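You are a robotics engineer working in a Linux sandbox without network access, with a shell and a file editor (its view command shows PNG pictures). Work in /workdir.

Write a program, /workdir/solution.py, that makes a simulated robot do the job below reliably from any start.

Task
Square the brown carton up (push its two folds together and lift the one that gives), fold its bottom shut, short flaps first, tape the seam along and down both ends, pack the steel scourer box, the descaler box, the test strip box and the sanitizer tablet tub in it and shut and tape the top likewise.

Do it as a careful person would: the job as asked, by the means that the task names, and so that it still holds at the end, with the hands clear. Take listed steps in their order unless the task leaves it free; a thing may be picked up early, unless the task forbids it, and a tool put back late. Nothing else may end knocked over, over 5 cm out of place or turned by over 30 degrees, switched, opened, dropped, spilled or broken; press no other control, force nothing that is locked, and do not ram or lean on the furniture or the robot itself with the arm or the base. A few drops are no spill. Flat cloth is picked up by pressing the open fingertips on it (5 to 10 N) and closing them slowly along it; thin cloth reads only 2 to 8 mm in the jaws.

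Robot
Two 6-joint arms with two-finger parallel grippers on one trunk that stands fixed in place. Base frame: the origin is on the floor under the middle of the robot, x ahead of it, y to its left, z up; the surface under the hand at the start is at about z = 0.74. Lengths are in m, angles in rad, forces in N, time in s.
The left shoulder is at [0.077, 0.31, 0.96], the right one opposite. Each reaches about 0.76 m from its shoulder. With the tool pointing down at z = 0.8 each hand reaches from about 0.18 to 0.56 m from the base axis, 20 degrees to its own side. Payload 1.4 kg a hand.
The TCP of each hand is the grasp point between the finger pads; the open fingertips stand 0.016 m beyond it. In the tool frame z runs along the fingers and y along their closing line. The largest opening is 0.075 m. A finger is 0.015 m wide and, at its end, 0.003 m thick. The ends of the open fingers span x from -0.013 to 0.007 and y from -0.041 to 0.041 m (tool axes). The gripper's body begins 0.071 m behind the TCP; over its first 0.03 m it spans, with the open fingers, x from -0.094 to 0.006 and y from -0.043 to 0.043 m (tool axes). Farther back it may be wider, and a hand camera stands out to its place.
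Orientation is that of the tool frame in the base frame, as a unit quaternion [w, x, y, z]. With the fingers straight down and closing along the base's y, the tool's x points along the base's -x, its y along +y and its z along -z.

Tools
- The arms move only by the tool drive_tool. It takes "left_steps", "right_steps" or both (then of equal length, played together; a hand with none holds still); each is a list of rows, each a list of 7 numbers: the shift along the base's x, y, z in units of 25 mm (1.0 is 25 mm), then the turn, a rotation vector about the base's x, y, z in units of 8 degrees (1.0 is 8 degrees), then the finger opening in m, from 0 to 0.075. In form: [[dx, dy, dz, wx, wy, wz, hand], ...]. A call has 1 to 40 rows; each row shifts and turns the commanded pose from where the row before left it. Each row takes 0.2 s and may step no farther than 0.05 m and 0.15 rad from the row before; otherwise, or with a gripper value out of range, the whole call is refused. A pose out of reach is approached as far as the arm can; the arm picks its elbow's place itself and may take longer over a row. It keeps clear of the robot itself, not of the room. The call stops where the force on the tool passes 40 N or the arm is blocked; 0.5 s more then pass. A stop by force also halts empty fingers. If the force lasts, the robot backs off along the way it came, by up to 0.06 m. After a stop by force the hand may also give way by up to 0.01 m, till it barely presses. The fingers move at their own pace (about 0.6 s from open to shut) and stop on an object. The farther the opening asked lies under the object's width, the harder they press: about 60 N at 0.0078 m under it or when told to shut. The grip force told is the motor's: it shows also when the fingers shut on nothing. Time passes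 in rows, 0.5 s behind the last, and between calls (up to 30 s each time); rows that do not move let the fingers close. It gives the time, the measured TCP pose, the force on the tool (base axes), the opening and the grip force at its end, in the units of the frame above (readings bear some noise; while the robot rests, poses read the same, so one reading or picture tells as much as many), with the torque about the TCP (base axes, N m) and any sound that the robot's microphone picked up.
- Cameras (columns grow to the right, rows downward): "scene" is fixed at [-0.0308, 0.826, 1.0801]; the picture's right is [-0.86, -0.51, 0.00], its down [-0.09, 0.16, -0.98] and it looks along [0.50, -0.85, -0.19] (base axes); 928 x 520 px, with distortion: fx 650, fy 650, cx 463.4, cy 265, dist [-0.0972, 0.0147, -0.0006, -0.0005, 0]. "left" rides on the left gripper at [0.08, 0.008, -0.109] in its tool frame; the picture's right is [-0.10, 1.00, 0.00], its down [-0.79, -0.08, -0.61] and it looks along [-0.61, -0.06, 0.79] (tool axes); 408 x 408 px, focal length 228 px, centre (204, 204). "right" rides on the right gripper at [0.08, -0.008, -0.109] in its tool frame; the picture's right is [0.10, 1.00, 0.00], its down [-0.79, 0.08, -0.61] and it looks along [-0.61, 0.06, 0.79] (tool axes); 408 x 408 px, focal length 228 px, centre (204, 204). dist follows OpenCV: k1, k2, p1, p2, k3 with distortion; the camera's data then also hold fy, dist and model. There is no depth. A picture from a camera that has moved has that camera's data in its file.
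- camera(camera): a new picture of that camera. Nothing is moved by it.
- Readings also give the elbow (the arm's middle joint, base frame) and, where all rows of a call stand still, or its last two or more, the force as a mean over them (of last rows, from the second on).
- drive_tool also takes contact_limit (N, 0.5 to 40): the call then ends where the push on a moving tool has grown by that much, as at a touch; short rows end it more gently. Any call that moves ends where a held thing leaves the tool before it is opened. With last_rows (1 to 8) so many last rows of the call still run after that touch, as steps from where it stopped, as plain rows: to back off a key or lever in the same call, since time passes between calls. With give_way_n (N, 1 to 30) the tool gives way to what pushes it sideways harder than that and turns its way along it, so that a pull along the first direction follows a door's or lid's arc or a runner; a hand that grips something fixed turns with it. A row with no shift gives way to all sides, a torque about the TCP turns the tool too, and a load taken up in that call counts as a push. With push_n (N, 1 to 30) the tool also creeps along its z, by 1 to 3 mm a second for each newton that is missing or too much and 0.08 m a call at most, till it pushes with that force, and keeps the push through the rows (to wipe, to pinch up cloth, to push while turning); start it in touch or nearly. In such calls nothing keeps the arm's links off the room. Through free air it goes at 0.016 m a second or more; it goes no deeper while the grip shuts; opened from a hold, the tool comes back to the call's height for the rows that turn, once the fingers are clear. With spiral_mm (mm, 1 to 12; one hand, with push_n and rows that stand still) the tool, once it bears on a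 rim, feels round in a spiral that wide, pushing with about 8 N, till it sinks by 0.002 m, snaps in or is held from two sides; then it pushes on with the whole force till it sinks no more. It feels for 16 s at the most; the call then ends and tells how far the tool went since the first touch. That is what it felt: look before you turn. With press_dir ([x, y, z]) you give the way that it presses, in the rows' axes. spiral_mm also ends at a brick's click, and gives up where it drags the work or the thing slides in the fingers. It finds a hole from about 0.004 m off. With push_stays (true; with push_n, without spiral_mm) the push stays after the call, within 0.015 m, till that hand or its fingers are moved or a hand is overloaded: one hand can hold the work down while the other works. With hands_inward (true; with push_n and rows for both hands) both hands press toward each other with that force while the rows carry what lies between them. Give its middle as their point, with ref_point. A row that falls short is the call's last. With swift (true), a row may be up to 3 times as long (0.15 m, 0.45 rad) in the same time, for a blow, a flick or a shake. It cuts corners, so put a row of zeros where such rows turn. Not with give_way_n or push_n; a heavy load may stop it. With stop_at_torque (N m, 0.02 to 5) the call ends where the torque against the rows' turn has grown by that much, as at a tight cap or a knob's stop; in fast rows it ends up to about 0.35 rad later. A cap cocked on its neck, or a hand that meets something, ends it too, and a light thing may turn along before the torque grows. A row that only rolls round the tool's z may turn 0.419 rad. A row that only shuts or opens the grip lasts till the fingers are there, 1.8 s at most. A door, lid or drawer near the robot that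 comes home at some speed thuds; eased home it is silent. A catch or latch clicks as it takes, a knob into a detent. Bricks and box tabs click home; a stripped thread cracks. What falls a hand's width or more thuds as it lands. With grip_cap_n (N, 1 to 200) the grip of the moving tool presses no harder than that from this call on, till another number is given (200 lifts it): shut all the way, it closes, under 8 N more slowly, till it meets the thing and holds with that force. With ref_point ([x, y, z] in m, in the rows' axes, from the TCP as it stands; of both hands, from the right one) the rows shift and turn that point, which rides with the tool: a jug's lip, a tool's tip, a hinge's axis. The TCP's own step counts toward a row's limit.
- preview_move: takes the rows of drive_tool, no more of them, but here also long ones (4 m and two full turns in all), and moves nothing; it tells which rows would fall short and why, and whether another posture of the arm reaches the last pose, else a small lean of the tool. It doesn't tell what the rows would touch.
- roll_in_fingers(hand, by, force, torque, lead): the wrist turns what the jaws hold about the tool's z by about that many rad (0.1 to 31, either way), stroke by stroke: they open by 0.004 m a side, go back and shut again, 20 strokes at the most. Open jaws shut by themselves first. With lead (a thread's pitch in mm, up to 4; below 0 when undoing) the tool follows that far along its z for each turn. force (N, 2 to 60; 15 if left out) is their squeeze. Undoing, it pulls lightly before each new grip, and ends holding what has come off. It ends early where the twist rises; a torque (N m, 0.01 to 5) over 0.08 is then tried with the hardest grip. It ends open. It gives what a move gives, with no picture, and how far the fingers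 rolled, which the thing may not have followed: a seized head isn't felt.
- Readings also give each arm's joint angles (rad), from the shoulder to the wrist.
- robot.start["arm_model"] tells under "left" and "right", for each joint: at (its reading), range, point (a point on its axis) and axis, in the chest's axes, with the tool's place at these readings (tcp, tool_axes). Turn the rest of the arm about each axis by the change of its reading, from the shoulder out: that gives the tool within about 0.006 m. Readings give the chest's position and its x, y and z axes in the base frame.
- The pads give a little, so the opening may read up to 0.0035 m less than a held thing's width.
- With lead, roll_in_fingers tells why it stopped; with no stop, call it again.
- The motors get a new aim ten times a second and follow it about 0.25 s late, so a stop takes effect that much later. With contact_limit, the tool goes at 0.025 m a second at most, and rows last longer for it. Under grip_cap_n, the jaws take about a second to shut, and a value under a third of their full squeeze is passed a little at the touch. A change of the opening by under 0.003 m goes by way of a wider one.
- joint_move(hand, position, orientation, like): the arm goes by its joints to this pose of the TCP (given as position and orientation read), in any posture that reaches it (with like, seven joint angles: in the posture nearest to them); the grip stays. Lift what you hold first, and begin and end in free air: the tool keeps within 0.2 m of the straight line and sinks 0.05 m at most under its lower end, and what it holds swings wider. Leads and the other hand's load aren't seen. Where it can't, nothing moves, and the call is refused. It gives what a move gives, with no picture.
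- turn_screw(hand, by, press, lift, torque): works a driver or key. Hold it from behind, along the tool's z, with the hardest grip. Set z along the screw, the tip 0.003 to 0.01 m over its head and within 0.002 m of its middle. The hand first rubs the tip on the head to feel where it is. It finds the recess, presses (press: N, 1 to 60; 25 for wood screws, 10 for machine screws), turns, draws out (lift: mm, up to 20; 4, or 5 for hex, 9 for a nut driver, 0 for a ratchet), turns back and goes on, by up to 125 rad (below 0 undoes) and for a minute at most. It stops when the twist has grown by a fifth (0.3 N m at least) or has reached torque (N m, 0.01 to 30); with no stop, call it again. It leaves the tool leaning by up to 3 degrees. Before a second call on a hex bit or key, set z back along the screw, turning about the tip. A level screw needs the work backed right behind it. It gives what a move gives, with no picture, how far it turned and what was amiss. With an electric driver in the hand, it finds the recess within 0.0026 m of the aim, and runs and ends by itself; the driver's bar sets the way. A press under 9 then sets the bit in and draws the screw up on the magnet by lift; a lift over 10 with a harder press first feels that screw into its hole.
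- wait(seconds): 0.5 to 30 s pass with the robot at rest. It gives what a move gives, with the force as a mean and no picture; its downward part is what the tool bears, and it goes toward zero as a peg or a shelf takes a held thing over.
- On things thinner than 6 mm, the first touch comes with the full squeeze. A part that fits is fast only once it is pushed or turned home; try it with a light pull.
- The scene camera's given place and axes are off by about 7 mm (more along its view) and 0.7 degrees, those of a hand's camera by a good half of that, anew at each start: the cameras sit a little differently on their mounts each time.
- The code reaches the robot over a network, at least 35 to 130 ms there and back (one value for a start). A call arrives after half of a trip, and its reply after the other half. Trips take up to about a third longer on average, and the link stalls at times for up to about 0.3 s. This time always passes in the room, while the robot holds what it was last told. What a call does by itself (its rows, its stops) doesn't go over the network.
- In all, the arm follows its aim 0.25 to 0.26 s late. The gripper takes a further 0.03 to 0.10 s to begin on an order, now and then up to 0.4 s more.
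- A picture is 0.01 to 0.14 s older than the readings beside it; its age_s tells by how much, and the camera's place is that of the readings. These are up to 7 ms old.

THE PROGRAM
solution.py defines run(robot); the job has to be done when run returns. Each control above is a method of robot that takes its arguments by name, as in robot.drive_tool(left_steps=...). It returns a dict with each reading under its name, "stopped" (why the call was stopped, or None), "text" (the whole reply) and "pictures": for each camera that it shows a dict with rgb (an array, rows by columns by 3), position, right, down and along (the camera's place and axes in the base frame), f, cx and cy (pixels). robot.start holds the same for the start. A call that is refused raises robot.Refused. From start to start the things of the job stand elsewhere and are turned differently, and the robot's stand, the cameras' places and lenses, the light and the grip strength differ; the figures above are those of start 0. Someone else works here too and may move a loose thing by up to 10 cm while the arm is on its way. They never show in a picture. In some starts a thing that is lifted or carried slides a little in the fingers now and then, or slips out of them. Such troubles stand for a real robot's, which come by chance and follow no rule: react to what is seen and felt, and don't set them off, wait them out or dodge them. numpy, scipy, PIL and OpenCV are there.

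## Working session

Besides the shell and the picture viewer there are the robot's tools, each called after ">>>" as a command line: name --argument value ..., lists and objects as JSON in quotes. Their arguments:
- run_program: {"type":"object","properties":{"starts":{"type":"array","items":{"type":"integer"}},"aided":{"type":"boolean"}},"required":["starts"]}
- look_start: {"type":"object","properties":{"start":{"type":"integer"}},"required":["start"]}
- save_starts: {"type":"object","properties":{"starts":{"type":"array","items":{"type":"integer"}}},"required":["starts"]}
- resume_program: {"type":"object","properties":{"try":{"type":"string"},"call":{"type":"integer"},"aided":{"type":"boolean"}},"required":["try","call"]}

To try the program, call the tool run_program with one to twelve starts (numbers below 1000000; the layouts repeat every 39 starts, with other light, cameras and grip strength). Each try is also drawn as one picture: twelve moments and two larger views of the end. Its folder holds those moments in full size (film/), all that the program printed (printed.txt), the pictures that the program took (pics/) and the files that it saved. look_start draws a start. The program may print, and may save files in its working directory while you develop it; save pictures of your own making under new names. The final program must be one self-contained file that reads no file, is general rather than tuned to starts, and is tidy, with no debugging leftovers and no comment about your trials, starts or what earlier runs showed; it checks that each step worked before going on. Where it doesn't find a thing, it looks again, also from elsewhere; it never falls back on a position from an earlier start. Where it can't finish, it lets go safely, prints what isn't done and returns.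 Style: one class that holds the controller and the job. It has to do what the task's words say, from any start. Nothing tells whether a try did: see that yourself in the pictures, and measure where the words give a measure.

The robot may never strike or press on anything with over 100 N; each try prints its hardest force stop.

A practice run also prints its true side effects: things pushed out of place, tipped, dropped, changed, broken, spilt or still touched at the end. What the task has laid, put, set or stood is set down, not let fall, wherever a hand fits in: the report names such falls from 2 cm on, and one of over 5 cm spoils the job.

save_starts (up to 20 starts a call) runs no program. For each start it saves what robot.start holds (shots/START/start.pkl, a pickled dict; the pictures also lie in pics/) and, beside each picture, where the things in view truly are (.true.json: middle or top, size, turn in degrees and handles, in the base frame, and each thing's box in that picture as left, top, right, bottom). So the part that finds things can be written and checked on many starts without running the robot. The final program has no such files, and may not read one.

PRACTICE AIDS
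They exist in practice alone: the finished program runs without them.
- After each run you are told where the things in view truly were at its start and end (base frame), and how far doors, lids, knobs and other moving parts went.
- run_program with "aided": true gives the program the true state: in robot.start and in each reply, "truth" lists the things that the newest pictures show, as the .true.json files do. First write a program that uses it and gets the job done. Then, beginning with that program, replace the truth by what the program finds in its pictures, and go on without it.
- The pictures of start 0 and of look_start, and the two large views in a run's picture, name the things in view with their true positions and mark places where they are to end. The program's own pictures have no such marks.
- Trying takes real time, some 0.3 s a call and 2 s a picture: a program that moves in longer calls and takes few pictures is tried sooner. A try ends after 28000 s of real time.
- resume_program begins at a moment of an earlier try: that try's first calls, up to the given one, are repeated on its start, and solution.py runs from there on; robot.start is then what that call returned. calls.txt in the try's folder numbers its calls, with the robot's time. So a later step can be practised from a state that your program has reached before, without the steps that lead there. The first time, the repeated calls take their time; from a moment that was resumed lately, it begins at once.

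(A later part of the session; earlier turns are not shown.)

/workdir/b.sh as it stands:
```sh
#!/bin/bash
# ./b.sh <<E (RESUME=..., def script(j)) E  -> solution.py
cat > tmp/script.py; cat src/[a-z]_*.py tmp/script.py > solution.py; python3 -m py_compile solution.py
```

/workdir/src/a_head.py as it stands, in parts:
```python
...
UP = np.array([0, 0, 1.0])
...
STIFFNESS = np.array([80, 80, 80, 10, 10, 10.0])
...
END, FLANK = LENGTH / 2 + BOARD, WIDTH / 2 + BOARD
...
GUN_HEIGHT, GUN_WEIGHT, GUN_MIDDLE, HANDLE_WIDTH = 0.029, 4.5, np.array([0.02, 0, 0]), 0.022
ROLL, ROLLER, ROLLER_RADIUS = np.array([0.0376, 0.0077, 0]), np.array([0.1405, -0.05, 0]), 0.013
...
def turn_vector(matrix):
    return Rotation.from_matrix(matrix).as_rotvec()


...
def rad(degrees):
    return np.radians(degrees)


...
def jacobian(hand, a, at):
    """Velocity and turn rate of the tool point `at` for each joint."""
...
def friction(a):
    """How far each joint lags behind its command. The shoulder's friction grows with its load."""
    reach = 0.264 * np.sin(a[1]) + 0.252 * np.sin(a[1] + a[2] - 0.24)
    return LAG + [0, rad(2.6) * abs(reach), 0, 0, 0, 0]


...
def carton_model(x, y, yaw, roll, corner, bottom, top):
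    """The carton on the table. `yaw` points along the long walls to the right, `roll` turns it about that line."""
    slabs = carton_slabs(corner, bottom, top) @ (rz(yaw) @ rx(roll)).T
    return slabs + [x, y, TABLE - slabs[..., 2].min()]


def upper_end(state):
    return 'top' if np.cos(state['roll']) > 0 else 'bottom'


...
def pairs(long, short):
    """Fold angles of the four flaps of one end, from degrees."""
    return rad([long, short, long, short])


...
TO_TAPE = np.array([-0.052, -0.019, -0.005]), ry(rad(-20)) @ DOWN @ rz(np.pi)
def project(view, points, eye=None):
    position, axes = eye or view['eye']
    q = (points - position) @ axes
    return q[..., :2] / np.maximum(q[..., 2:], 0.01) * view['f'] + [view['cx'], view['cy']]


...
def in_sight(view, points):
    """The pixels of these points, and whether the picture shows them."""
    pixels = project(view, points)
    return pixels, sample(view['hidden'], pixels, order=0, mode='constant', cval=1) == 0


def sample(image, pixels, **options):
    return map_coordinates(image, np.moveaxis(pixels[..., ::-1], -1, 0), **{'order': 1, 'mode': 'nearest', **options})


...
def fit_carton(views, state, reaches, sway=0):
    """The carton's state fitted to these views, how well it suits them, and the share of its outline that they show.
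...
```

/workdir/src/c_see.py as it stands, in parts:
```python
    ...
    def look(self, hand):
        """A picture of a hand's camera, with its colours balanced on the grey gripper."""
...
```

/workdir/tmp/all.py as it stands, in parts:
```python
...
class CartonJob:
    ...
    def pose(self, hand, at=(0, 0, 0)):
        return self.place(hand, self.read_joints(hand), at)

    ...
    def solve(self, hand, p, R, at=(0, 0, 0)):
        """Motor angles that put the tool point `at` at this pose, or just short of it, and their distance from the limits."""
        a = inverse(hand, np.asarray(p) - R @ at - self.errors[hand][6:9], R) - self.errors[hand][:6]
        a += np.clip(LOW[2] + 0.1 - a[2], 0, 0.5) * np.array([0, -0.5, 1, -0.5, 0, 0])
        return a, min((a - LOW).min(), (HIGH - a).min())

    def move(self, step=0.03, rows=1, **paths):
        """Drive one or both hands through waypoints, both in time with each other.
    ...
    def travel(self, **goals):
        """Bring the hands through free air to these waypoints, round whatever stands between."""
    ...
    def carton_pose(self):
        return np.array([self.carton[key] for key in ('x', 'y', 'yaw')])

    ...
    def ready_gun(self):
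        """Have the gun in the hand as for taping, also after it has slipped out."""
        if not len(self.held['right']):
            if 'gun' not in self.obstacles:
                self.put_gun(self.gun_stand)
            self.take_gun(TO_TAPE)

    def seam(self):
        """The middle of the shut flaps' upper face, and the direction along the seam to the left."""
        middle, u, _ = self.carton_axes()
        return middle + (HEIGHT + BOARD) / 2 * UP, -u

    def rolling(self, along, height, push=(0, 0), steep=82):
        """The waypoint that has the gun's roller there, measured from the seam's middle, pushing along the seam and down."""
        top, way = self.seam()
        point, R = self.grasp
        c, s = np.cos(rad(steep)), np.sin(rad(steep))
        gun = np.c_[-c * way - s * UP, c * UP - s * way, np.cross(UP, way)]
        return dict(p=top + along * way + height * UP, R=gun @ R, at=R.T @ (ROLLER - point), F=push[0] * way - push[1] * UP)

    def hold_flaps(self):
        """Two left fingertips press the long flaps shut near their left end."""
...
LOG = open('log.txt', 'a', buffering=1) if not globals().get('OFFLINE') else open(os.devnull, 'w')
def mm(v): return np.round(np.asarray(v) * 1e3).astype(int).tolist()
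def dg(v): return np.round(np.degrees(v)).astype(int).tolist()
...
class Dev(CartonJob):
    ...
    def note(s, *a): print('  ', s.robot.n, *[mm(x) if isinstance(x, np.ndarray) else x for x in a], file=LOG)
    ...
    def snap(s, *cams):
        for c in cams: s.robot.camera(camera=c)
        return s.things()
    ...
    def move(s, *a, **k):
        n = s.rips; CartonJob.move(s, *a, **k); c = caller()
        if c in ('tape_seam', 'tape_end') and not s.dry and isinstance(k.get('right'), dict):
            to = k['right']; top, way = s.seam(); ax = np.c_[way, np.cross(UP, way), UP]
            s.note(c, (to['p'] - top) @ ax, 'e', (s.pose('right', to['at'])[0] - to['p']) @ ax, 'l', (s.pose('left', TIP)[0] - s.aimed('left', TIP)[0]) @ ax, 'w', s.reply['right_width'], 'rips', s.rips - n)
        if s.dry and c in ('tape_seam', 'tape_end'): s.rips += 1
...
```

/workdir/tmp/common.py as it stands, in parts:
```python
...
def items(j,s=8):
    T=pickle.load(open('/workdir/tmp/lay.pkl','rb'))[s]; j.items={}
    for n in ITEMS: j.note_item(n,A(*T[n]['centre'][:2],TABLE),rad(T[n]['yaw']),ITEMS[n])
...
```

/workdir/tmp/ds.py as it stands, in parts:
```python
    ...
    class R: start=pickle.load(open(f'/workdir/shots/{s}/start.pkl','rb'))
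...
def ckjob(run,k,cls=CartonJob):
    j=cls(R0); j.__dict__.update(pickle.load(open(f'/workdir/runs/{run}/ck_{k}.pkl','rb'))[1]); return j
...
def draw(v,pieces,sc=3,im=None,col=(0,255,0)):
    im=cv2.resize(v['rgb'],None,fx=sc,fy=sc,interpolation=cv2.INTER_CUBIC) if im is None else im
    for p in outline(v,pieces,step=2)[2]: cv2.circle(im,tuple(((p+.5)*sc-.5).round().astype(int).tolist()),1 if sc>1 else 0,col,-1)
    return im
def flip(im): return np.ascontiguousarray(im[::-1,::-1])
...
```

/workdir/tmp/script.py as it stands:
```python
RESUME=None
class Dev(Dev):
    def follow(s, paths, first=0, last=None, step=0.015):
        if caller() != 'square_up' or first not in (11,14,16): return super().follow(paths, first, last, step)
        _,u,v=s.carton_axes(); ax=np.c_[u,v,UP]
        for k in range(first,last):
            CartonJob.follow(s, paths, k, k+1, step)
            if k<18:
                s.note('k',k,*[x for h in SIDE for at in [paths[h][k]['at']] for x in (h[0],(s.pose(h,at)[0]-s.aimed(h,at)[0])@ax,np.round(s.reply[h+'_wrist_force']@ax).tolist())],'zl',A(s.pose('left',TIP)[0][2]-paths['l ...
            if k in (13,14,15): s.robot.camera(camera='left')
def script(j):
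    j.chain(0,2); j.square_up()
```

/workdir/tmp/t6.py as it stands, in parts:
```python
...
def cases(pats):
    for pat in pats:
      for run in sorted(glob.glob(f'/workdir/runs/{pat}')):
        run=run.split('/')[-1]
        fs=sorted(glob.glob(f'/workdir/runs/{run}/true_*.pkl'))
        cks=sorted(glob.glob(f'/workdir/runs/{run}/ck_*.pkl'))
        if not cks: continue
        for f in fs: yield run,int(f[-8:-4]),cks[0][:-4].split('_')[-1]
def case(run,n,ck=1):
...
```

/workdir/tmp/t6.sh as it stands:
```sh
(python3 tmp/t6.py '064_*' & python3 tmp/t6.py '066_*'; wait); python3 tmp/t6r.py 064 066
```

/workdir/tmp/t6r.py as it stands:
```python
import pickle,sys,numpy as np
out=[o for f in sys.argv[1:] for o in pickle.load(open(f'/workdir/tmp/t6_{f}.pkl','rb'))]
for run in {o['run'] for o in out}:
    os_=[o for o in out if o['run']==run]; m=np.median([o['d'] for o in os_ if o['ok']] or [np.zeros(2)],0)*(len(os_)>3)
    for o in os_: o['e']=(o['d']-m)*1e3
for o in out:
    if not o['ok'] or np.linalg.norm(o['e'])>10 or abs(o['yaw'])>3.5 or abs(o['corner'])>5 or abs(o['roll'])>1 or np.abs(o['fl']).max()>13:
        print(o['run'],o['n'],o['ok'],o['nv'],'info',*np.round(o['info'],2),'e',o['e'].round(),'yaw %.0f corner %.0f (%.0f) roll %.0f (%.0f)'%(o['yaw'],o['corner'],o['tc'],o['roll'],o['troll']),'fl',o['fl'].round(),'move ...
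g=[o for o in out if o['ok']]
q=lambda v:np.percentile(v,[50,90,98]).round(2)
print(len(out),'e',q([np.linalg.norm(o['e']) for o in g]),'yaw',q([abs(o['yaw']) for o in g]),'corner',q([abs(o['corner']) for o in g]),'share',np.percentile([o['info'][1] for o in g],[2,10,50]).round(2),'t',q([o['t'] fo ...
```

```bash
cd /workdir; awk '/== 4/,/== 5/' runs/066_start8/log.txt | cut -c1-200; awk '/== 4/,/== 5/' runs/066_start37/log.txt | cut -c1-200; cat > tmp/v3.py <<'E'
import sys; A_=sys.argv[1:]; __name__='x'
exec(open('/workdir/tmp/t6.py').read())
ims=[]
for a in A_:
    run,n=a.split(':'); j,W,T,c,o=case(run,int(n)); e=upper_end(c); W=W[:1]
    r=[fit_carton(W,{**c,e:pairs(k,90)},(16,8,4)) for k in (50,90)]
    print(a,[(round(x[1]),round(x[2],2)) for x in r])
    for v in W:
        im=draw(v,carton_model(**r[0][0]),1,col=(0,0,255)); im=draw(v,carton_model(**r[1][0]),1,im)
        ims.append(flip(im))
ims+= [0*ims[0]]*(-len(ims)%4)
cv2.imwrite('tmp/o.png',np.vstack([np.hstack(ims[k:k+4]) for k in range(0,len(ims),4)])[...,::-1])
E
python3 tmp/v3.py 066_start13:105 066_start16:136 066_start29:109 066_start16:176
```

```text
== 4 folding its bottom shut
   69 plan fold_short_flaps 30.6 0.291 -2.48 77.1 16.1 16.8 26.5 -49.2 4.89 80.3 -32 -10.9 | 0.11 0.8s 
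   71 fold_short_flaps 1 8 l [1, 7, -4] r [-2, -1, -2]
   73 fold_short_flaps 8 None l [-1, -2, -3] r [2, 1, -1]
   77 carton True 242 0.78 0.2s at [392, -184] [-73, -180, 90] [1, 90, 1, 90] moved [-1, 4] 0
   77    true: err [2, 4] [1, 2] z -1 {'left b': 103, 'left wall': 88, 'right b': 103}
   77 plan fold_long_flaps -0.0264 13.5 -33.4 17.2 43.2 -16.7 -14.7 44.9 -60 -0.167 44.7 -30.8 -18.5 | 0.05 1.2s 
   79 fold_long_flaps 1 2 l [4, 3, -7] r [-8, -2, -7]
   92 push True 11 calls l [-2, 7, -11] [-0.0, -0.0, -3.5] r [-10, -5, -11] [0.0, 0.0, -3.5]
   94 fold_long_flaps 10 None l [2, 0, 0] r [3, -1, -1]
   98 carton True 229 0.66 0.2s at [445, -165] [-73, -180, 93] [17, 90, 35, 90] moved [53, 19] 0
   98    true: err [2, 9] [1, 5] z -1 {'back b': 35, 'front b': 16, 'left b': 101, 'left wall': 88, 'right b': 96}
   98 plan fold_long_flaps -0.0299 14.9 -12.3 -61.1 38.5 -16.7 39.7 45.5 -56.7 0.386 45.4 -35.2 45.1 | 0.09 5.5s 
   100 fold_long_flaps 1 2 l [-1, 0, -5] r [-2, 1, -3]
   111 push True 10 calls l [5, 3, 0] [-0.0, -0.0, -5.1] r [-1, 2, 1] [0.0, 0.0, -4.4]
   113 fold_long_flaps 10 None l [3, 0, 3] r [0, -2, -4]
   117 carton True 231 0.7 0.2s at [451, -167] [-74, -180, 90] [51, 90, 53, 90] moved [6, -3] -1
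   117    true: err [3, 5] [1, 2] z -1 {'back b': 52, 'front b': 51, 'left b': 101, 'left wall': 88, 'right b': 96}
CK 5 117 t=267
== 5 taping its bottom
== 4 folding its bottom shut
   75 plan fold_short_flaps 30.4 0.709 -4.54 77.5 12.8 14.9 25.7 -40.5 4.33 77.5 -22.3 -17.8 | 0.06 0.5s 
   77 fold_short_flaps 1 8 l [34, -13, 55] r [35, 1, 54]
   79 fold_short_flaps 8 None l [1, -3, -3] r [1, -2, -2]
   83 carton True 224 0.66 0.2s at [384, -201] [-78, -180, 83] [-2, 90, -13, 90] moved [18, -14] 11
   83    true: err [0, -3] [-1, 0] z -1 {'back top': 6, 'left b': 37, 'left wall': 83, 'right b': 43}
   83 plan fold_long_flaps -0.0301 10.1 -23.9 -14.7 39.2 -22.1 27.4 46 -57.1 -1.56 41.7 -37.6 35.9 | 0.04 5.6s 
   85 fold_long_flaps 1 2 l [10, 2, -10] r [-8, -2, -8]
   93 push False 6 calls l [65, 23, 47] [-8.4, -1.8, -4.3] r [-51, -15, 49] [8.4, 1.8, -4.3]
   94 fold_long_flaps 1 2 l [7, 1, -3] r [-4, -1, -3]
   95 fold_long_flaps 0 1 l [2, 0, 2] r [3, 0, 1]
   95 FAILED fold_long_flaps the long flaps catch on the short ones [('fold_long_flaps', 1221)]
   102 carton True 216 0.62 0.2s at [382, -203] [-84, -180, 91] [0, 90, -2, 90] moved [-2, -2] -6
   102    true: err [-4, -2] [-4, 3] z -1 {'back top': 7, 'left b': 37, 'left wall': 88, 'right b': 43}
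   102 plan fold_short_flaps 33 -0.347 -2.57 73.8 40.4 37.9 25.5 -47.9 7.58 79.7 -29.9 -12.8 | 0.14 0.7s 
   104 fold_short_flaps 1 8 l [-1, 4, -2] r [-2, -2, -1]
   106 fold_short_flaps 8 None l [1, -2, -3] r [1, -1, 0]
   110 carton True 228 0.65 0.2s at [387, -204] [-81, -180, 89] [2, 90, -3, 90] moved [5, 0] 3
   110    true: err [0, -3] [-1, 1] z -1 {'left b': 102, 'left wall': 88, 'right b': 96}
   110 plan fold_long_flaps -0.0307 7.64 -15.6 -51.8 38.6 -16.1 30.6 46.8 -56.7 -2.03 43 -37.2 39.8 | 0.07 5.6s 
   112 fold_long_flaps 1 2 l [6, 2, -9] r [-7, -1, -6]
   128 push False 14 calls l [3, 11, 13] [-0.1, -0.0, -5.9] r [3, 4, 23] [0.1, 0.0, -9.5]
   129 fold_long_flaps 1 2 l [-3, -2, 6] r [-1, -2, -3]
   130 fold_long_flaps 0 1 l [0, -2, 9] r [4, 0, 1]
   130 FAILED fold_long_flaps the long flaps catch on the short ones [('fold_long_flaps', 1221)]
   137 carton True 205 0.62 0.2s at [416, -207] [-78, -180, 92] [26, 90, 43, 90] moved [29, -4] 3
   137    true: err [-2, -1] [-4, 4] z -1 {'back b': 40, 'front b': 24, 'left b': 101, 'left wall': 88, 'right b': 95}
   137 plan fold_long_flaps -0.0317 6.45 -12 -66.7 36.9 -12.8 33.5 45.2 -58.8 2.11 43.5 -36.4 37.2 | 0.08 7.2s 
   139 fold_long_flaps 1 2 l [-1, 0, -7] r [-2, 0, -3]
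   151 push True 11 calls l [10, 3, 6] [-0.1, -0.0, -5.8] r [6, -1, 1] [0.0, 0.0, -4.9]
   153 fold_long_flaps 10 None l [2, 0, 4] r [1, -2, 0]
   157 carton True 220 0.69 0.2s at [416, -207] [-76, -180, 91] [54, 90, 56, 90] moved [0, 0] 2
   157    true: err [0, 0] [-2, 3] z -1 {'back b': 52, 'front b': 51, 'left b': 101, 'left wall': 88, 'right b': 95}
CK 5 157 t=344
== 5 taping its bottom
066_start13:105 [(312, np.float64(0.66)), (115, np.float64(0.6))]
066_start16:136 [(1296, np.float64(0.8)), (956, np.float64(0.73))]
066_start29:109 [(621, np.float64(0.69)), (445, np.float64(0.66))]
066_start16:176 [(947, np.float64(0.74)), (726, np.float64(0.72))]
```

View /workdir/tmp/o.png

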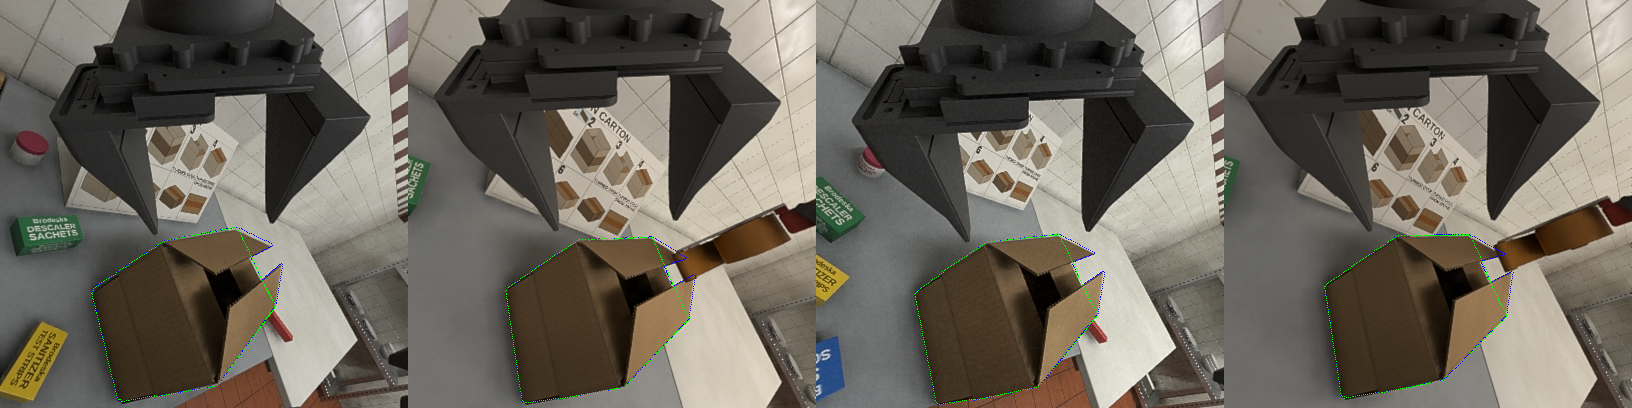

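```bash
cd /workdir; cat > tmp/t7.py <<'E'
import sys; A_=sys.argv[1:]; __name__='x'
exec(open('/workdir/tmp/t6.py').read())
for run,n,ck in cases(A_):
    j,W,T,c,o=case(run,n,ck); e=upper_end(c)
    if abs(np.cos(c['roll']))<.5 or c[e][0]<rad(35): continue
    j.carton=fit_carton(W,{**c,e:pairs(90,90)},(8,5,3),1)[0]
    top,way=j.seam(); side=np.cross(UP,way); s=''
    for v in W:
        al=np.arange(-.11,.111,.02); P=top+al[:,None]*way
        wall=top+(END*way)*np.sign((v['eye'][0]-top)@way)+np.outer([-.012,-.03,-.048],UP); P=np.r_[P,wall]
        sat=cv2.GaussianBlur(np.abs(v['chroma']),(0,0),1.5)
        g=lambda d:np.array([sample(sat,project(v,P+k*d*side)) for k in (1,-1)])
        r=g(.011).mean(0)/g(.055).mean(0); vis=in_sight(v,P)[1]
        s+=' | '+' '.join('%2d'%round(10*x) if ok else ' .' for x,ok in zip(r,vis))
    print(run[4:],n,dg(c[e][0]),s)
E
python3 tmp/t7.py '066_start29' '066_start2' 066_start16 066_start0 066_start11 066_start13 066_start37 | cut -c1-130
```

```text
start29 109 52  |  2  9 10 10 10  9  4  3  3  6 11 12 10 10 10 | 10 10 10 10 10 10 10 10 10 10 10 10 14 10 10
start29 131 90  | 26 18 17 18 18 19 20 14 10 10 10 10 10 10 11
start29 156 90  | 28 19 18 18 18 19 19 13 10 10 10 10 10 10 10 | 22 21 21 20 20 21 21 10 10 10 10 10 23  6  7
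start29 162 90  | 18 18 18 18 18 18 18 10 10 10 10 12 21 13 12 | 24 19 20 20 20 21 21 10 10 10 10 10 10 10 10
start29 168 90  | 19 19 20 19 19 19 15 10 10 10 10 10 21 19 19 | 23 22 21 21 21 21 21 10 10 10 10 10 21  6  7
start29 186 90  | 27 18 18 18 19 19 20 20 20 21 20 20 22 19 19
start29 211 90  | 27 18 18 18 19 19 19 19 19 19 19 19 20 18 19 | 22 21 21 21 21 21 21 21 21 21 22 23 19  7  6
start29 376 52  | 12 10 10 10  8  2  3  7  9 10 10 11 10 10 10 | 10 10 10 10 10 10 10 10 10 10 10 10 11 10 10
start29 401 90  | 30 19 19 19 20 19 19 11 10 10 10 10 10 10 10
start29 426 90  | 20 19 19 19 19 19 19 10 10 10 10 10 10 10 10 | 22 21 21 21 21 21 21 10 10 10 10 10 10 10 10
start29 432 90  | 20 19 19 19 19 19 18 10 10 10 10 10 11 11 13 | 27 21 21 21 21 21 21 10 10 10 10 10 10 10 10
start29 438 90  | 17 18 18 19 19 19 18 10 10 10 10 11 17 17 16 | 23 22 22 21 21 21 21 10 10 10 10 10 10 10 10
start29 456 90  | 31 19 19 19 20 20 20 20 19 19 18 17 18 17 17
start29 481 90  | 21 19 19 19 19 19 19 18 18 18 17 17 17 17 16 | 22 21 21 21 21 21 21 21 22 22 22 23 23  8  6
start2 98 52  |  2  7 10 10 10 10  2  1  2  5 10 12 10 10 10 | 10 10 10 10 10 10 10 10 10 10 10 10 15 11 10
start2 121 90  | 25 19 17 17 18 18 19 15 10 10 10 10 10 10 10
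start2 127 90  | 23 18 16 17 18 19 20 15 10 10 10 10 10 10 10
start2 144 90  | 26 20 17 17 17 18 18 19 16 10 10 10 10 10 10
start2 169 90  | 28 18 17 17 17 17 18 18 13 10 10 10 10 10 10 | 18 18 17 17 17 17 17 17 10 10 10  9 44  9  7
start2 175 90  | 17 17 17 17 17 17 17 17 10 10 10 15 21 14  8 | 14 20 19 19 19 19 19 20 15 10 10 10 10 10 10
start2 181 90  | 19 19 19 19 18 18 17 13 10 10 10 10 19 17 17 | 19 18 18 18 18 18 18 18 10 10 10 10 13 10 10
start2 185 90  | 22 21 21 20 20 20 19 18 10 10  9  5 18 16 16 | 23 21 21 21 20 20 20 21 10 10 10 10 10 10 10
start2 203 90  | 25 18 17 17 18 18 19 19 20 20 20 20 20 17 17
start2 228 90  | 28 17 16 17 17 17 18 18 18 18 19 19 19 17 17 | 19 19 19 19 19 19 19 19 19 19 19 19 31  8  7
start16 107 52  |  2  8 10 10 10  7  3  1  3  9 11 11 10 10 10 | 10 10 10 10 10 10 10 10 10 10 10 10 10 10 10
start16 130 53  |  3  9 10 10  9  6  4  1  2  9 11 11 10 10 10
start16 136 55  |  2  8 10 10  9  6  3  2  3  8 10 11 10 10 10
start16 153 53  |  3  9 10 10  9  7  5  2  3  9 11 11 10 10 10
start16 159 54  |  3  9 10 10  9  6  3  3  3  9 10 12 10 10 10
start16 176 53  |  2  8 10 10  9  6  4  2  2  7 11 12 10 10 10
start16 182 54  |  3  9 10 10  9  6  3  2  3  8 10 12 10 10 10
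start0 101 52  |  2  8 10 10 10  8  4  4  5  6 11 11 10 10 10 | 10 10 10 10 10 10 10 10 10 10 10 10 14 11 10
start0 126 90  | 32 20 19 20 20 21 21 14 10 10 10 10 10 10 10
start0 151 90  | 30 20 20 20 20 20 21 12 10 10 10 10 10 10 10 | 21 21 20 20 20 21 21 10 10 10 10 10 22  7  6
start0 157 90  | 19 19 19 19 19 20 20 10 10 10 10 16 24 15  9 | 21 20 20 20 20 21 21 11 10 10 10 10 10 10 10
start0 163 90  | 20 21 21 20 20 21 16 10 10 10 10 10 23 20 20 | 23 22 21 21 21 21 21 10 10 10 10 10 21  7  6
start0 181 90  | 30 19 19 20 21 21 21 21 21 21 21 21 23 20 20
start0 206 90  | 31 20 20 20 20 21 21 21 21 21 21 21 23 21 21 | 22 20 20 20 21 21 20 21 21 21 21 22 20  7  7
start11 113 52  |  4  9 10 10  9  5  4  4  3  9 11 11 10 10 10 | 10 10 10 10 10 10 10 10 10 10 10 10 15 10 10
start11 138 90  | 25 19 19 19 20 20 20 12 10 10 10 10 10 10 10
start11 163 90  | 24 19 19 19 19 20 20 11 10 10 10 10 10 10 10 | 20 20 20 19 19 19 20 10 10 10 10 10 26  8  7
start11 169 90  | 20 20 19 19 20 20 20 10 10 10 10 12 21 12  8 | 22 20 20 20 20 20 21 13 10 10 10 10 10 10 10
start11 175 90  | 19 20 20 20 20 20 18 10 10 10 10 10 21 20 20 | 21 20 20 19 19 19 19 10 10 10 10 10 24  8  7
start11 193 90  | 24 19 19 20 20 21 21 21 21 21 20 20 22 20 20
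start11 218 90  | 24 19 19 20 20 20 20 20 20 20 20 20 21 20 20 | 20 19 19 19 20 19 19 19 20 20 20 21 21  8  6
start13 105 51  |  1  7 10 10 10  9  3  3  3  8 11 11 10 10 10 | 10 10 10 10 10 10 10 10 10 10 10 10 15 10 10
start13 128 90  | 29 19 18 18 18 19 20 14 10 10 10 10 10 10 10
start13 153 90  | 34 19 18 18 18 19 19 14 10 10 10 10 10 10 10 | 20 19 19 19 19 19 19 10 10 10 10 10 34  7  7
start13 159 90  | 17 17 17 17 17 17 17 10 10 10 10 22 14 12  8 | 22 19 19 19 19 20 20 12 10 10 10 10 10 10 10
start13 165 90  | 19 19 19 19 19 19 13 10 10 10 10 10 19 17 17 | 21 20 20 20 19 19 19 10 10 10 10 11 18  7  7
start13 183 90  | 29 19 17 18 18 19 20 20 20 20 20 20 20 18 17
start13 208 90  | 30 19 17 18 18 18 18 18 19 19 19 19 19 17 17 | 20 19 19 19 19 19 19 19 19 19 20 21 19  7  7
start37 157 52  |  1  7 10 10 10  8  5  4  3  6 12 12 10 10 10 | 10 10 10 10 10 10 10 10 10 10 10 10 15 11 10
start37 181 90  | 30 20 19 20 20 21 22 14 10 10 10 10 10 10 10
start37 206 90  | 30 19 19 19 20 20 21 12 10 10 10 10 10 10 10 | 20 19 19 19 19 19 19 10 10 10 10 10 30  8  7
start37 213 90  | 20 20 20 20 20 20 20 10 10 10 10 15 24  9  5 | 26 20 20 20 20 21 21 14 10 10 10 10 10 10 10
start37 219 90  | 22 22 21 21 21 20 17 10 10 10 10 10 22 20 20 | 20 20 20 20 19 19 19 10 10 10 10 10 27  8  6
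start37 237 90  | 33 20 19 20 21 22 22 22 23 23 24 24 22 20 21
start37 262 90  | 30 19 19 19 19 20 20 21 21 22 22 22 21 19 20 | 21 19 19 19 20 20 19 19 20 20 20 21 27  8  6
```

```bash
cd /workdir; awk '/== 5/,0' runs/066_start16/log.txt | cut -c1-150 | head -34; echo; awk '/== 5/,0' runs/064_start16/log.txt | cut -c1-150 | head -16; echo;  awk '/== 5/,0' runs/066_start29/log.txt | cut -c1-150 | head -26; ls runs/066_start16 runs/066_start16/film | tr '\n' ' ' | cut -c1-1200
```

```text
== 5 taping its bottom
   109 gun True take_gun [378, -578] 41 moved [-2, -3] err [-6, -1] -1 tilt 0
   115 hold_flaps 1 2 l [-1, 2, -1]
   118 push True 3 calls l [-4, 7, -2] [0.0, 0.0, -7.6]
   121 tape_seam [-80, 0, 13] e [-8, 0, 1] l [7, 1, -2] w 0.0218 rips 0
   122 tape_seam [-35, 0, 13] e [-5, -2, 1] l [7, 1, -2] w 0.0218 rips 0
   123 tape_seam [15, 0, 13] e [-5, -1, 0] l [7, 2, -2] w 0.0218 rips 0
   125 tape_seam [-80, 0, 70] e [-3, -4, 2] l [7, 2, -2] w 0.0218 rips 0
   130 carton True 177 0.9 0.2s at [429, -211] [-75, -180, 88] [54, 90, 52, 90] moved [4, -5] -1
   130    true: err [0, 5] [0, 0] z -1 {'back b': 53, 'front b': 53, 'left b': 99, 'left wall': 88, 'right b': 89}
   130 FAILED tape_seam the tape does not hold the flaps [('tape_seam', 1397)]
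   136 carton True 121 0.64 0.1s at [428, -212] [-75, -180, 88] [53, 90, 56, 90] moved [-2, -1] 0
   136    true: err [-1, 4] [0, 0] z -1 {'back b': 56, 'front b': 53, 'left b': 99, 'left wall': 88, 'right b': 89}
   138 hold_flaps 1 2 l [1, 1, -3]
   141 push True 3 calls l [-2, 5, -1] [0.0, 0.0, -7.4]
   144 tape_seam [-80, 0, 13] e [-7, -1, 0] l [6, 1, -1] w 0.0218 rips 0
   145 tape_seam [-35, 0, 13] e [-6, -2, 1] l [6, 1, -1] w 0.0218 rips 0
   146 tape_seam [15, 0, 13] e [-6, -1, 0] l [6, 1, -1] w 0.0218 rips 0
   148 tape_seam [-80, 0, 70] e [-5, -4, 3] l [6, 1, -1] w 0.0218 rips 0
   153 carton True 162 0.82 0.2s at [430, -215] [-75, -180, 88] [54, 90, 52, 90] moved [3, -4] 0
   153    true: err [-1, 5] [0, 0] z -1 {'back b': 53, 'front b': 53, 'left b': 99, 'left wall': 88, 'right b': 89}
   153 FAILED tape_seam the tape does not hold the flaps [('tape_seam', 1397)]
   159 carton True 165 0.85 0.2s at [430, -217] [-76, -180, 88] [54, 90, 55, 90] moved [0, -1] -1
   159    true: err [-1, 4] [-1, 0] z -1 {'back b': 56, 'front b': 54, 'left b': 99, 'left wall': 88, 'right b': 89}
   161 hold_flaps 1 2 l [0, 2, -4]
   164 push True 3 calls l [-2, 6, -1] [0.0, 0.0, -7.5]
   167 tape_seam [-80, 0, 13] e [-6, -1, 1] l [7, 1, -2] w 0.0218 rips 0
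   168 tape_seam [-35, 0, 13] e [-5, -2, 0] l [7, 1, -2] w 0.0218 rips 0
   169 tape_seam [15, 0, 13] e [-6, -3, 1] l [7, 0, -1] w 0.0218 rips 0
   171 tape_seam [-80, 0, 70] e [-5, -3, 4] l [6, 1, -1] w 0.0218 rips 0
   176 carton True 125 0.64 0.2s at [434, -219] [-76, -180, 88] [53, 90, 53, 90] moved [4, -2] 0
   176    true: err [1, 6] [0, 0] z -1 {'back b': 53, 'front b': 53, 'left b': 99, 'left wall': 88, 'right b': 89}
   176 FAILED tape_seam the tape does not hold the flaps [('tape_seam', 1397)]
   182 carton True 151 0.79 0.1s at [433, -221] [-76, -180, 88] [53, 90, 55, 90] moved [-2, -2] 0

== 5 taping its bottom
   103 gun True take_gun [376, -582] 40 moved [-4, -7] err [-7, -2] -2 tilt 0
   108 hold_flaps 1 2 l [-1, 0, -1]
   111 push True 3 calls l [-3, 5, -1] [0.0, 0.0, -7.5]
   114 tape_seam [-80, 0, 13] e [-7, -3, 2] l [5, 1, -1] w 0.0218 rips 1
   115 tape_seam [-35, 0, 13] e [-7, -4, 2] l [5, 1, -1] w 0.0218 rips 1
   116 tape_seam [15, 0, 13] e [-7, -4, 2] l [5, 2, -2] w 0.0218 rips 2
   118 tape_seam [-80, 0, 70] e [-6, -4, 3] l [5, 1, -2] w 0.0218 rips 0
   123 carton True 138 0.72 0.2s at [429, -214] [-74, -180, 88] [30, 90, 90, 90] moved [2, 2] 1
   123    true: err [1, 5] [0, 0] z -1 {'back b': 90, 'front b': 90, 'left b': 98, 'left wall': 88, 'right b': 92}
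   123 FAILED tape_seam the tape does not hold the flaps [('tape_seam', 1388)]
   129 carton True 135 0.62 0.2s at [432, -214] [-74, -180, 88] [30, 90, 30, 90] moved [3, 0] 0
   129    true: err [4, 6] [0, 0] z -1 {'back b': 90, 'front b': 90, 'left b': 98, 'left wall': 88, 'right b': 92}
   131 hold_flaps 1 2 l [-2, 2, -9]
   134 push True 3 calls l [-8, 9, -1] [0.0, 0.0, -7.0]
   137 tape_seam [-80, 0, 13] e [-4, -3, 2] l [11, 5, -2] w 0.0218 rips 1

== 5 taping its bottom
   111 gun True take_gun [402, -579] 42 moved [12, -4] err [-3, 1] 0 tilt 0
   116 hold_flaps 1 2 l [1, 1, -1]
   119 push True 3 calls l [-2, 5, -2] [0.0, 0.0, -7.3]
   122 tape_seam [-80, 0, 13] e [-5, -2, 1] l [6, 1, -2] w 0.0218 rips 1
   123 tape_seam [-35, 0, 13] e [-5, -1, 1] l [5, 1, -2] w 0.0218 rips 2
   124 tape_seam [15, 0, 13] e [-5, 1, 0] l [5, 1, -2] w 0.0218 rips 1
   126 tape_seam [-80, 0, 70] e [-4, -6, 4] l [5, 1, -2] w 0.0218 rips 0
   131 carton True 103 0.71 0.2s at [404, -184] [-75, -180, 89] [90, 90, 90, 90] moved [1, -1] -1
   131    true: err [-2, 11] [0, 1] z -1 {'back b': 90, 'front b': 90, 'left b': 102, 'left wall': 88, 'right b': 96}
   133 back_carton 1 None l [1, 2, -1]
   136 tape_end [-136, 0, -65] e [-12, -5, 7] l [2, -1, -3] w 0.0218 rips 0
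   137 tape_end [-136, 0, -65] e [2, -5, 6] l [-4, -1, -2] w 0.0218 rips 0
   138 tape_end [-136, 0, -35] e [4, -1, -6] l [-4, -1, -2] w 0.0218 rips 1
   139 tape_end [-136, 0, -1] e [4, -1, 1] l [-4, -1, -2] w 0.0218 rips 1
   140 tape_end [-132, 0, 11] e [29, -6, 5] l [-3, -1, -3] w 0.0218 rips 1
   141 tape_end [-120, 0, 13] e [11, -6, 3] l [-2, -2, -3] w 0.0218 rips 0
   142 tape_end [-115, 0, 13] e [8, -2, 1] l [-2, -2, -3] w 0.0218 rips 0
   143 tape_end [-73, 0, 13] e [-5, 0, 1] l [-2, -2, -3] w 0.0218 rips 1
   144 tape_end [-73, 0, 13] e [-5, -1, 3] l [-2, -2, -3] w 0.0218 rips 0
   156 carton True 237 0.67 0.2s at [406, -188] [-74, -180, 86] [94, 90, 92, 90] moved [2, -4] 1
   156    true: err [1, 1] [0, -2] z -1 {'back b': 90, 'front b': 90, 'left b': 102, 'left wall': 88, 'right b': 96}
   156 plan turn_round 46.4 -31.7 -60.7 48 -7.31 7.74 34.4 24.3 9.34 55.4 21.7 54.3 | 0.19 5.6s 
   158 turn_round 1 None l [3, 0, -4] r [0, 0, -1]
   162 carton True 294 0.77 0.2s at [406, -191] [40, -180, 88] [94, 90, 91, 91] moved [-1, -3] 3
   162    true: err [0, 3] [-1, 1] z -1 {'back b': 90, 'front b': 90, 'left b': 102, 'left wall': 88, 'right b': 96}
runs/066_start16: calls.txt ck_1.pkl ck_2.pkl ck_3.pkl ck_4.pkl ck_5.pkl film film.png log.txt pics printed.txt solution.py true_0062.pkl true_0075.pkl true_0079.pkl true_0087.pkl true_0107.pkl true_0130.pkl true_0136.pkl true_0153.pkl true_0159.pkl true_0176.pkl true_0182.pkl view_0003.pkl view_0005.pkl view_0007.pkl view_0009.pkl view_0011.pkl view_0014.pkl view_0016.pkl view_0018.pkl view_0020.pkl view_0022.pkl view_0024.pkl view_0027.pkl view_0060.pkl view_0061.pkl view_0073.pkl view_0074.pkl view_0077.pkl view_0078.pkl view_0085.pkl view_0086.pkl view_0105.pkl view_0106.pkl view_0109.pkl view_0129.pkl view_0135.pkl view_0152.pkl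 view_0158.pkl view_0175.pkl view_0181.pkl  runs/066_start16/film: 00_0s.png 01_23s.png 02_50s.png 03_72s.png 04_96s.png 05_125s.png 06_156s.png 07_193s.png 08_234s.png 09_281s.png 10_322s.png 11_357s.png 
```

```bash
cd /workdir
./b.sh <<'E'
RESUME=('066_start16',5)
def script(j):
    r=ROLLER_RADIUS
    def show(tag):
        T=j.snap('scene','left'); g=T.get('red tape gun'); top,way=j.seam()
        print(tag,j.robot.n,{n[3:]:round(t['now'],1) for n,t in T.items() if 'bottom' in n and 'now' in t},g and {k:g[k] for k in g if k not in ('name','box')},'F',j.reply['right_wrist_force'],j.reply['left_wrist_force'],file=LOG)
    j.ready_gun(); j.hold_flaps(); j.travel(right=j.rolling(-0.115,0.05)); show('above')
    for push,a,b in ((7.5,-.115,-.07),(10,-.07,-.03),(13,-.03,.015)):
        n=j.rips; j.move(0.008,right=[j.rolling(a,r),j.rolling(a,r,(0,push))] if push<8 else j.rolling(a,r,(0,push))); show('pressed')
        to=j.rolling(b,r,(.5,push)); j.move(.006,right=to); j.note(push,'rips',j.rips-n,j.pose('right',to['at'])[0]-to['p'],dg(turn_vector(j.pose('right')[1]@to['R'].T)))
    show('end'); j.look('right')
E
grep -n "CK 5" runs/066_start16/log.txt
```

```text
50:CK 5 107 t=237
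```

>>> resume_program --try "066_start16" --call 107 --aided true

```text
start 16: the program ran to its end; ended at 275 s after 31 calls; force stops 0; side effects: carton back bottom is still touched; carton front bottom is still touched; tape gun is still touched; picture: runs/069_start16/film.png
truly, at the start (base frame, m): brown carton middle [0.468, -0.086, 0.742], turned -83.0 degrees; steel scourer box middle [0.255, -0.062, 0.762], turned 60.0 degrees; brown carton inside top [0.419, -0.092, 0.828], turned -83.0 degrees; descaler box middle [0.629, 0.106, 0.758], turned 1.0 degrees; test strip box middle [0.274, 0.116, 0.753], turned 153.0 degrees; sanitizer tablet tub middle [0.525, 0.151, 0.762], turned 75.0 degrees; brown carton back bottom flap middle [0.39, -0.266, 0.752], turned to 0.0 degrees (shut 90.0, open 0.0); brown carton front bottom flap middle [0.37, -0.098, 0.742], turned to 0.0 degrees (shut 90.0, open 0.0); brown carton left bottom flap middle [0.369, -0.062, 0.749], turned to 0.0 degrees (shut 90.0, open 0.0); brown carton back wall middle [0.488, -0.254, 0.752], turned to 178.0 degrees (shut 90.0, open 0.0); brown carton left wall middle [0.464, -0.051, 0.749], turned to 2.0 degrees (shut 90.0, open 0.0); blue tea towel middle [0.382, 0.352, 0.764], its own corners [[0.32, 0.448, 0.742], [0.338, 0.317, 0.741], [0.362, 0.25, 0.742], [0.518, 0.431, 0.742]], 27% lying open; brown carton back top flap middle [0.586, -0.243, 0.752], turned to 0.0 degrees (shut 90.0, open 0.0); brown carton front top flap middle [0.566, -0.074, 0.742], turned to 0.0 degrees (shut 90.0, open 0.0); brown carton left top flap middle [0.558, -0.039, 0.749], turned to 0.0 degrees (shut 90.0, open 0.0); red tape gun middle [0.472, -0.453, 0.769], turned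 5.0 degrees
truly, at the end (base frame, m): brown carton middle [0.34, -0.231, 0.881], turned -75.0 degrees; steel scourer box middle [0.25, -0.062, 0.762], turned 63.0 degrees; brown carton inside top [0.423, -0.208, 0.931], turned -75.0 degrees; descaler box middle [0.629, 0.106, 0.758], turned 1.0 degrees; test strip box middle [0.274, 0.116, 0.753], turned 153.0 degrees; sanitizer tablet tub middle [0.448, 0.139, 0.763], turned 76.0 degrees; brown carton left bottom flap middle [0.402, -0.135, 0.926], turned to 99.0 degrees (shut 90.0, open 0.0); brown carton left wall middle [0.392, -0.094, 0.881], turned to 87.8 degrees (shut 90.0, open 0.0); red tape gun middle [0.434, -0.234, 1.099], turned -58.0 degrees; brown carton front bottom flap middle [0.381, -0.22, 0.937], turned to 90.5 degrees (shut 90.0, open 0.0); brown carton back bottom flap middle [0.467, -0.203, 0.937], turned to 90.3 degrees (shut 90.0, open 0.0); brown carton back wall middle [0.509, -0.191, 0.881], turned to 92.2 degrees (shut 90.0, open 0.0); brown carton left top flap middle [0.392, -0.094, 0.786], turned to -0.0 degrees (shut 90.0, open 0.0); brown carton right bottom flap middle [0.446, -0.287, 0.932], turned to 92.2 degrees (shut 90.0, open 0.0); brown carton front top flap middle [0.34, -0.231, 0.783], turned to 0.3 degrees (shut 90.0, open 0.0); brown carton right wall middle [0.456, -0.329, 0.881], turned to 87.8 degrees (shut 90.0, open 0.0)
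truly, parts that move: brown carton back bottom flap turns from 90 (shut) to 0 (open) degrees: 0 at the start, -9 to 90.3 on the way, 90.3 at the end; brown carton front bottom flap turns from 90 (shut) to 0 (open) degrees: 0 at the start, -1.3 to 90.5 on the way, 90.5 at the end; brown carton left bottom flap turns from 90 (shut) to 0 (open) degrees: 0 at the start, 0 to 163.5 on the way, 99 at the end; brown carton back wall turns from 90 (shut) to 0 (open) degrees: 178 at the start, 45 to 178 on the way, 92.2 at the end; brown carton left wall turns from 90 (shut) to 0 (open) degrees: 2 at the start, 2 to 135 on the way, 87.8 at the end; brown carton back top flap turns from 90 (shut) to 0 (open) degrees: 0 at the start, 0 to 3.1 on the way, 1.4 at the end; brown carton front top flap turns from 90 (shut) to 0 (open) degrees: 0 at the start, -1 to 2.2 on the way, 0.3 at the end; brown carton left top flap turns from 90 (shut) to 0 (open) degrees: 0 at the start, 0 to 0 on the way, -0 at the end
done 138
```

```bash
cd /workdir; cut -c1-330 runs/069_start16/log.txt; cat runs/069_start16/printed.txt | head; ls runs/069_start16/pics | tail -12
```

```text
   109 gun True take_gun [378, -578] 41 moved [-2, -3] err [-6, -1] -1 tilt 0
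   117 hold_flaps 1 2 l [0, 1, -2]
   120 push True 3 calls l [-4, 7, -2] [0.0, 0.0, -8.0]
above 123 {'left bottom flap': 99.1, 'front bottom flap': 90.3, 'back bottom flap': 90.3, 'right bottom flap': 90.1} {'centre': [0.47, -0.343, 1.134], 'size': [0.307, 0.125, 0.058], 'yaw': -49.0, 'tilt': 93, 'foot_top_z': [0.973, 1.296], 'handles': [[0.456, -0.316, 1.225]]} F [3.0, -1.2, -0.5] [-0.9, 1.3, 11.5]
pressed 126 {'left bottom flap': 99.0, 'front bottom flap': 90.3, 'back bottom flap': 90.3, 'right bottom flap': 90.1} {'centre': [0.47, -0.343, 1.098], 'size': [0.307, 0.125, 0.058], 'yaw': -50.0, 'tilt': 93, 'foot_top_z': [0.936, 1.26], 'handles': [[0.456, -0.316, 1.188]]} F [2.5, -1.0, 5.3] [-0.1, 1.0, 11.7]
   127 7.5 rips 0 [2, -7, 2] [-1, -1, -1]
pressed 130 {'left bottom flap': 99.0, 'front bottom flap': 90.3, 'back bottom flap': 90.3} {'centre': [0.459, -0.306, 1.098], 'size': [0.307, 0.125, 0.058], 'yaw': -51.0, 'tilt': 94, 'foot_top_z': [0.936, 1.261], 'handles': [[0.444, -0.277, 1.188]]} F [1.4, -1.0, 5.8] [-1.0, 1.6, 11.8]
   131 10 rips 0 [2, -10, 0] [-1, 0, -1]
pressed 134 {'left bottom flap': 99.0, 'front bottom flap': 90.4, 'back bottom flap': 90.3} {'centre': [0.448, -0.27, 1.099], 'size': [0.307, 0.125, 0.058], 'yaw': -53.0, 'tilt': 94, 'foot_top_z': [0.935, 1.262], 'handles': [[0.433, -0.241, 1.188]]} F [2.0, -1.8, 8.5] [-0.7, 0.7, 12.3]
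   135 13 rips 1 [0, -20, -2] [-3, 0, -2]
end 137 {'left bottom flap': 99.0, 'front bottom flap': 90.5, 'back bottom flap': 90.3, 'right bottom flap': 92.2} {'centre': [0.434, -0.234, 1.099], 'size': [0.307, 0.125, 0.058], 'yaw': -58.0, 'tilt': 93, 'foot_top_z': [0.935, 1.263], 'handles': [[0.42, -0.202, 1.187]]} F [0.6, -2.1, 7.8] [-0.8, 1.9, 11.4]
done 138
162_left.json
162_left.png
165_scene.json
165_scene.png
166_left.json
166_left.png
168_scene.json
168_scene.png
169_left.json
169_left.png
170_right.json
170_right.png
```

```bash
cd /workdir; cat > tmp/q.py <<'E'
exec(open('/workdir/tmp/ds.py').read())
for run in ('066_start16','064_start16','066_start29','066_start0','066_start2','066_start11','066_start13','066_start37'):
    j=ckjob(run,5); j.grasp=TO_TAPE; point,R=TO_TAPE
    print(run,mm(j.carton_pose()[:2]),dg(j.carton['yaw']),'err',dg(j.errors['right'][:6]))
    for al in (-.115,.015):
        to=j.rolling(al,.013,(0,7.5)); a,m=j.solve('right',to['p'],to['R'],to['at'])
        w=np.r_[to['F'],np.cross(to['R']@to['at'],to['F'])]
        tq=jacobian('right',a,np.zeros(3)).T@w; tg=jacobian('right',a,R.T@(GUN_MIDDLE-point))[2]*4.5
        Jz=jacobian('right',a,to['at'])[2]
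        print('   ',dg(a),'lead',np.degrees(tq/STIFFNESS).round(1),'g',np.degrees(tg/STIFFNESS).round(1),'mm/N %.2f'%(Jz/STIFFNESS@Jz*1e3),'fric N %.1f'%(np.abs(Jz)@friction(a)/(Jz/STIFFNESS@Jz)),'dz',mm(Jz))
E
python3 tmp/q.py
```

```text
066_start16 [425, -206] -73 err [0, 0, -1, 3, -2, 0]
    [-11, -16, 105, 19, 25, -17] lead [ 0.   2.   2.4  8.5 -0.8  0.1] g [-0.  -1.3 -1.5 -5.6  0.3 -0.9] mm/N 8.67 fric N 1.4 dz [0, -379, -452, -207, 20, -6]
    [19, -22, 110, 20, -3, -7] lead [0.  1.9 2.4 9.1 0.1 0.1] g [ 0.  -1.1 -1.5 -5.5 -0.3 -0.8] mm/N 9.13 fric N 1.2 dz [0, -362, -462, -219, -3, 0]
064_start16 [428, -217] -74 err [1, 0, -1, 3, -2, 0]
    [-13, -15, 105, 20, 26, -18] lead [ 0.   2.   2.4  8.5 -0.9  0.1] g [-0.  -1.3 -1.5 -5.6  0.3 -0.9] mm/N 8.64 fric N 1.4 dz [0, -381, -450, -206, 20, -6]
    [16, -22, 110, 20, -2, -7] lead [0.  1.9 2.4 9.1 0.1 0.1] g [ 0.  -1.2 -1.5 -5.5 -0.3 -0.9] mm/N 9.13 fric N 1.2 dz [0, -363, -462, -219, -2, -1]
066_start29 [403, -183] -74 err [0, 0, 0, 3, 0, 1]
    [-6, -22, 110, 20, 18, -17] lead [ 0.   1.9  2.4  8.8 -0.5  0.2] g [-0.  -1.2 -1.5 -5.7  0.1 -1. ] mm/N 9.02 fric N 1.2 dz [0, -360, -460, -217, 11, -12]
    [28, -25, 112, 20, -13, -5] lead [0.  1.8 2.4 8.9 0.5 0.1] g [ 0.  -1.1 -1.4 -5.3 -0.5 -0.9] mm/N 8.79 fric N 1.2 dz [0, -346, -457, -216, -13, -5]
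066_start0 [407, -178] -72 err [-1, 0, 0, 3, 2, 1]
    [-5, -20, 109, 20, 17, -17] lead [ 0.   1.9  2.4  8.8 -0.5  0.2] g [-0.  -1.2 -1.5 -5.7  0.1 -1. ] mm/N 8.93 fric N 1.3 dz [0, -366, -458, -215, 11, -12]
    [28, -24, 111, 21, -13, -5] lead [0.  1.8 2.4 8.9 0.5 0.1] g [ 0.  -1.1 -1.4 -5.2 -0.6 -0.9] mm/N 8.75 fric N 1.2 dz [0, -349, -456, -215, -13, -6]
066_start2 [373, -186] -75 err [0, -1, 0, 3, -1, 3]
    [-7, -28, 113, 24, 18, -18] lead [ 0.   1.7  2.4  8.8 -0.6  0.2] g [-0.  -1.1 -1.5 -5.7  0.1 -1. ] mm/N 8.55 fric N 1.2 dz [0, -328, -453, -215, 11, -15]
    [32, -29, 113, 25, -18, -4] lead [0.  1.7 2.4 8.6 0.7 0.2] g [ 0.  -1.  -1.4 -5.  -0.7 -1. ] mm/N 7.94 fric N 1.3 dz [0, -313, -443, -205, -18, -9]
066_start11 [407, -183] -73 err [-1, 0, 0, 5, -3, -2]
    [-8, -19, 107, 20, 24, -15] lead [ 0.   1.9  2.4  8.6 -0.8  0.1] g [-0.  -1.2 -1.5 -5.7  0.3 -0.8] mm/N 8.79 fric N 1.3 dz [0, -366, -454, -212, 20, 2]
    [24, -24, 111, 20, -6, -3] lead [ 0.   1.9  2.4  9.2  0.2 -0. ] g [ 0.  -1.1 -1.5 -5.6 -0.3 -0.7] mm/N 9.52 fric N 1.2 dz [0, -359, -468, -227, -2, 10]
066_start13 [392, -187] -73 err [1, 0, -1, 1, -1, 0]
    [-7, -21, 110, 22, 20, -15] lead [ 0.   1.9  2.4  8.5 -0.7  0.1] g [-0.  -1.2 -1.5 -5.5  0.2 -0.8] mm/N 8.01 fric N 1.3 dz [0, -347, -444, -200, 17, -1]
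    [26, -25, 112, 22, -11, -4] lead [0.  1.8 2.4 8.7 0.4 0.1] g [ 0.  -1.1 -1.4 -5.1 -0.5 -0.8] mm/N 8.16 fric N 1.3 dz [0, -336, -448, -206, -10, 0]
066_start37 [416, -207] -76 err [0, 0, -1, -2, -2, 1]
    [-9, -14, 105, 24, 21, -16] lead [ 0.   2.   2.3  8.1 -0.9  0.1] g [-0.  -1.2 -1.4 -5.1  0.2 -0.8] mm/N 6.91 fric N 1.6 dz [0, -359, -421, -174, 21, 4]
    [20, -18, 108, 24, -6, -6] lead [0.  1.9 2.4 8.4 0.3 0.1] g [ 0.  -1.1 -1.4 -4.9 -0.5 -0.9] mm/N 7.06 fric N 1.5 dz [0, -345, -427, -181, -7, -4]
```

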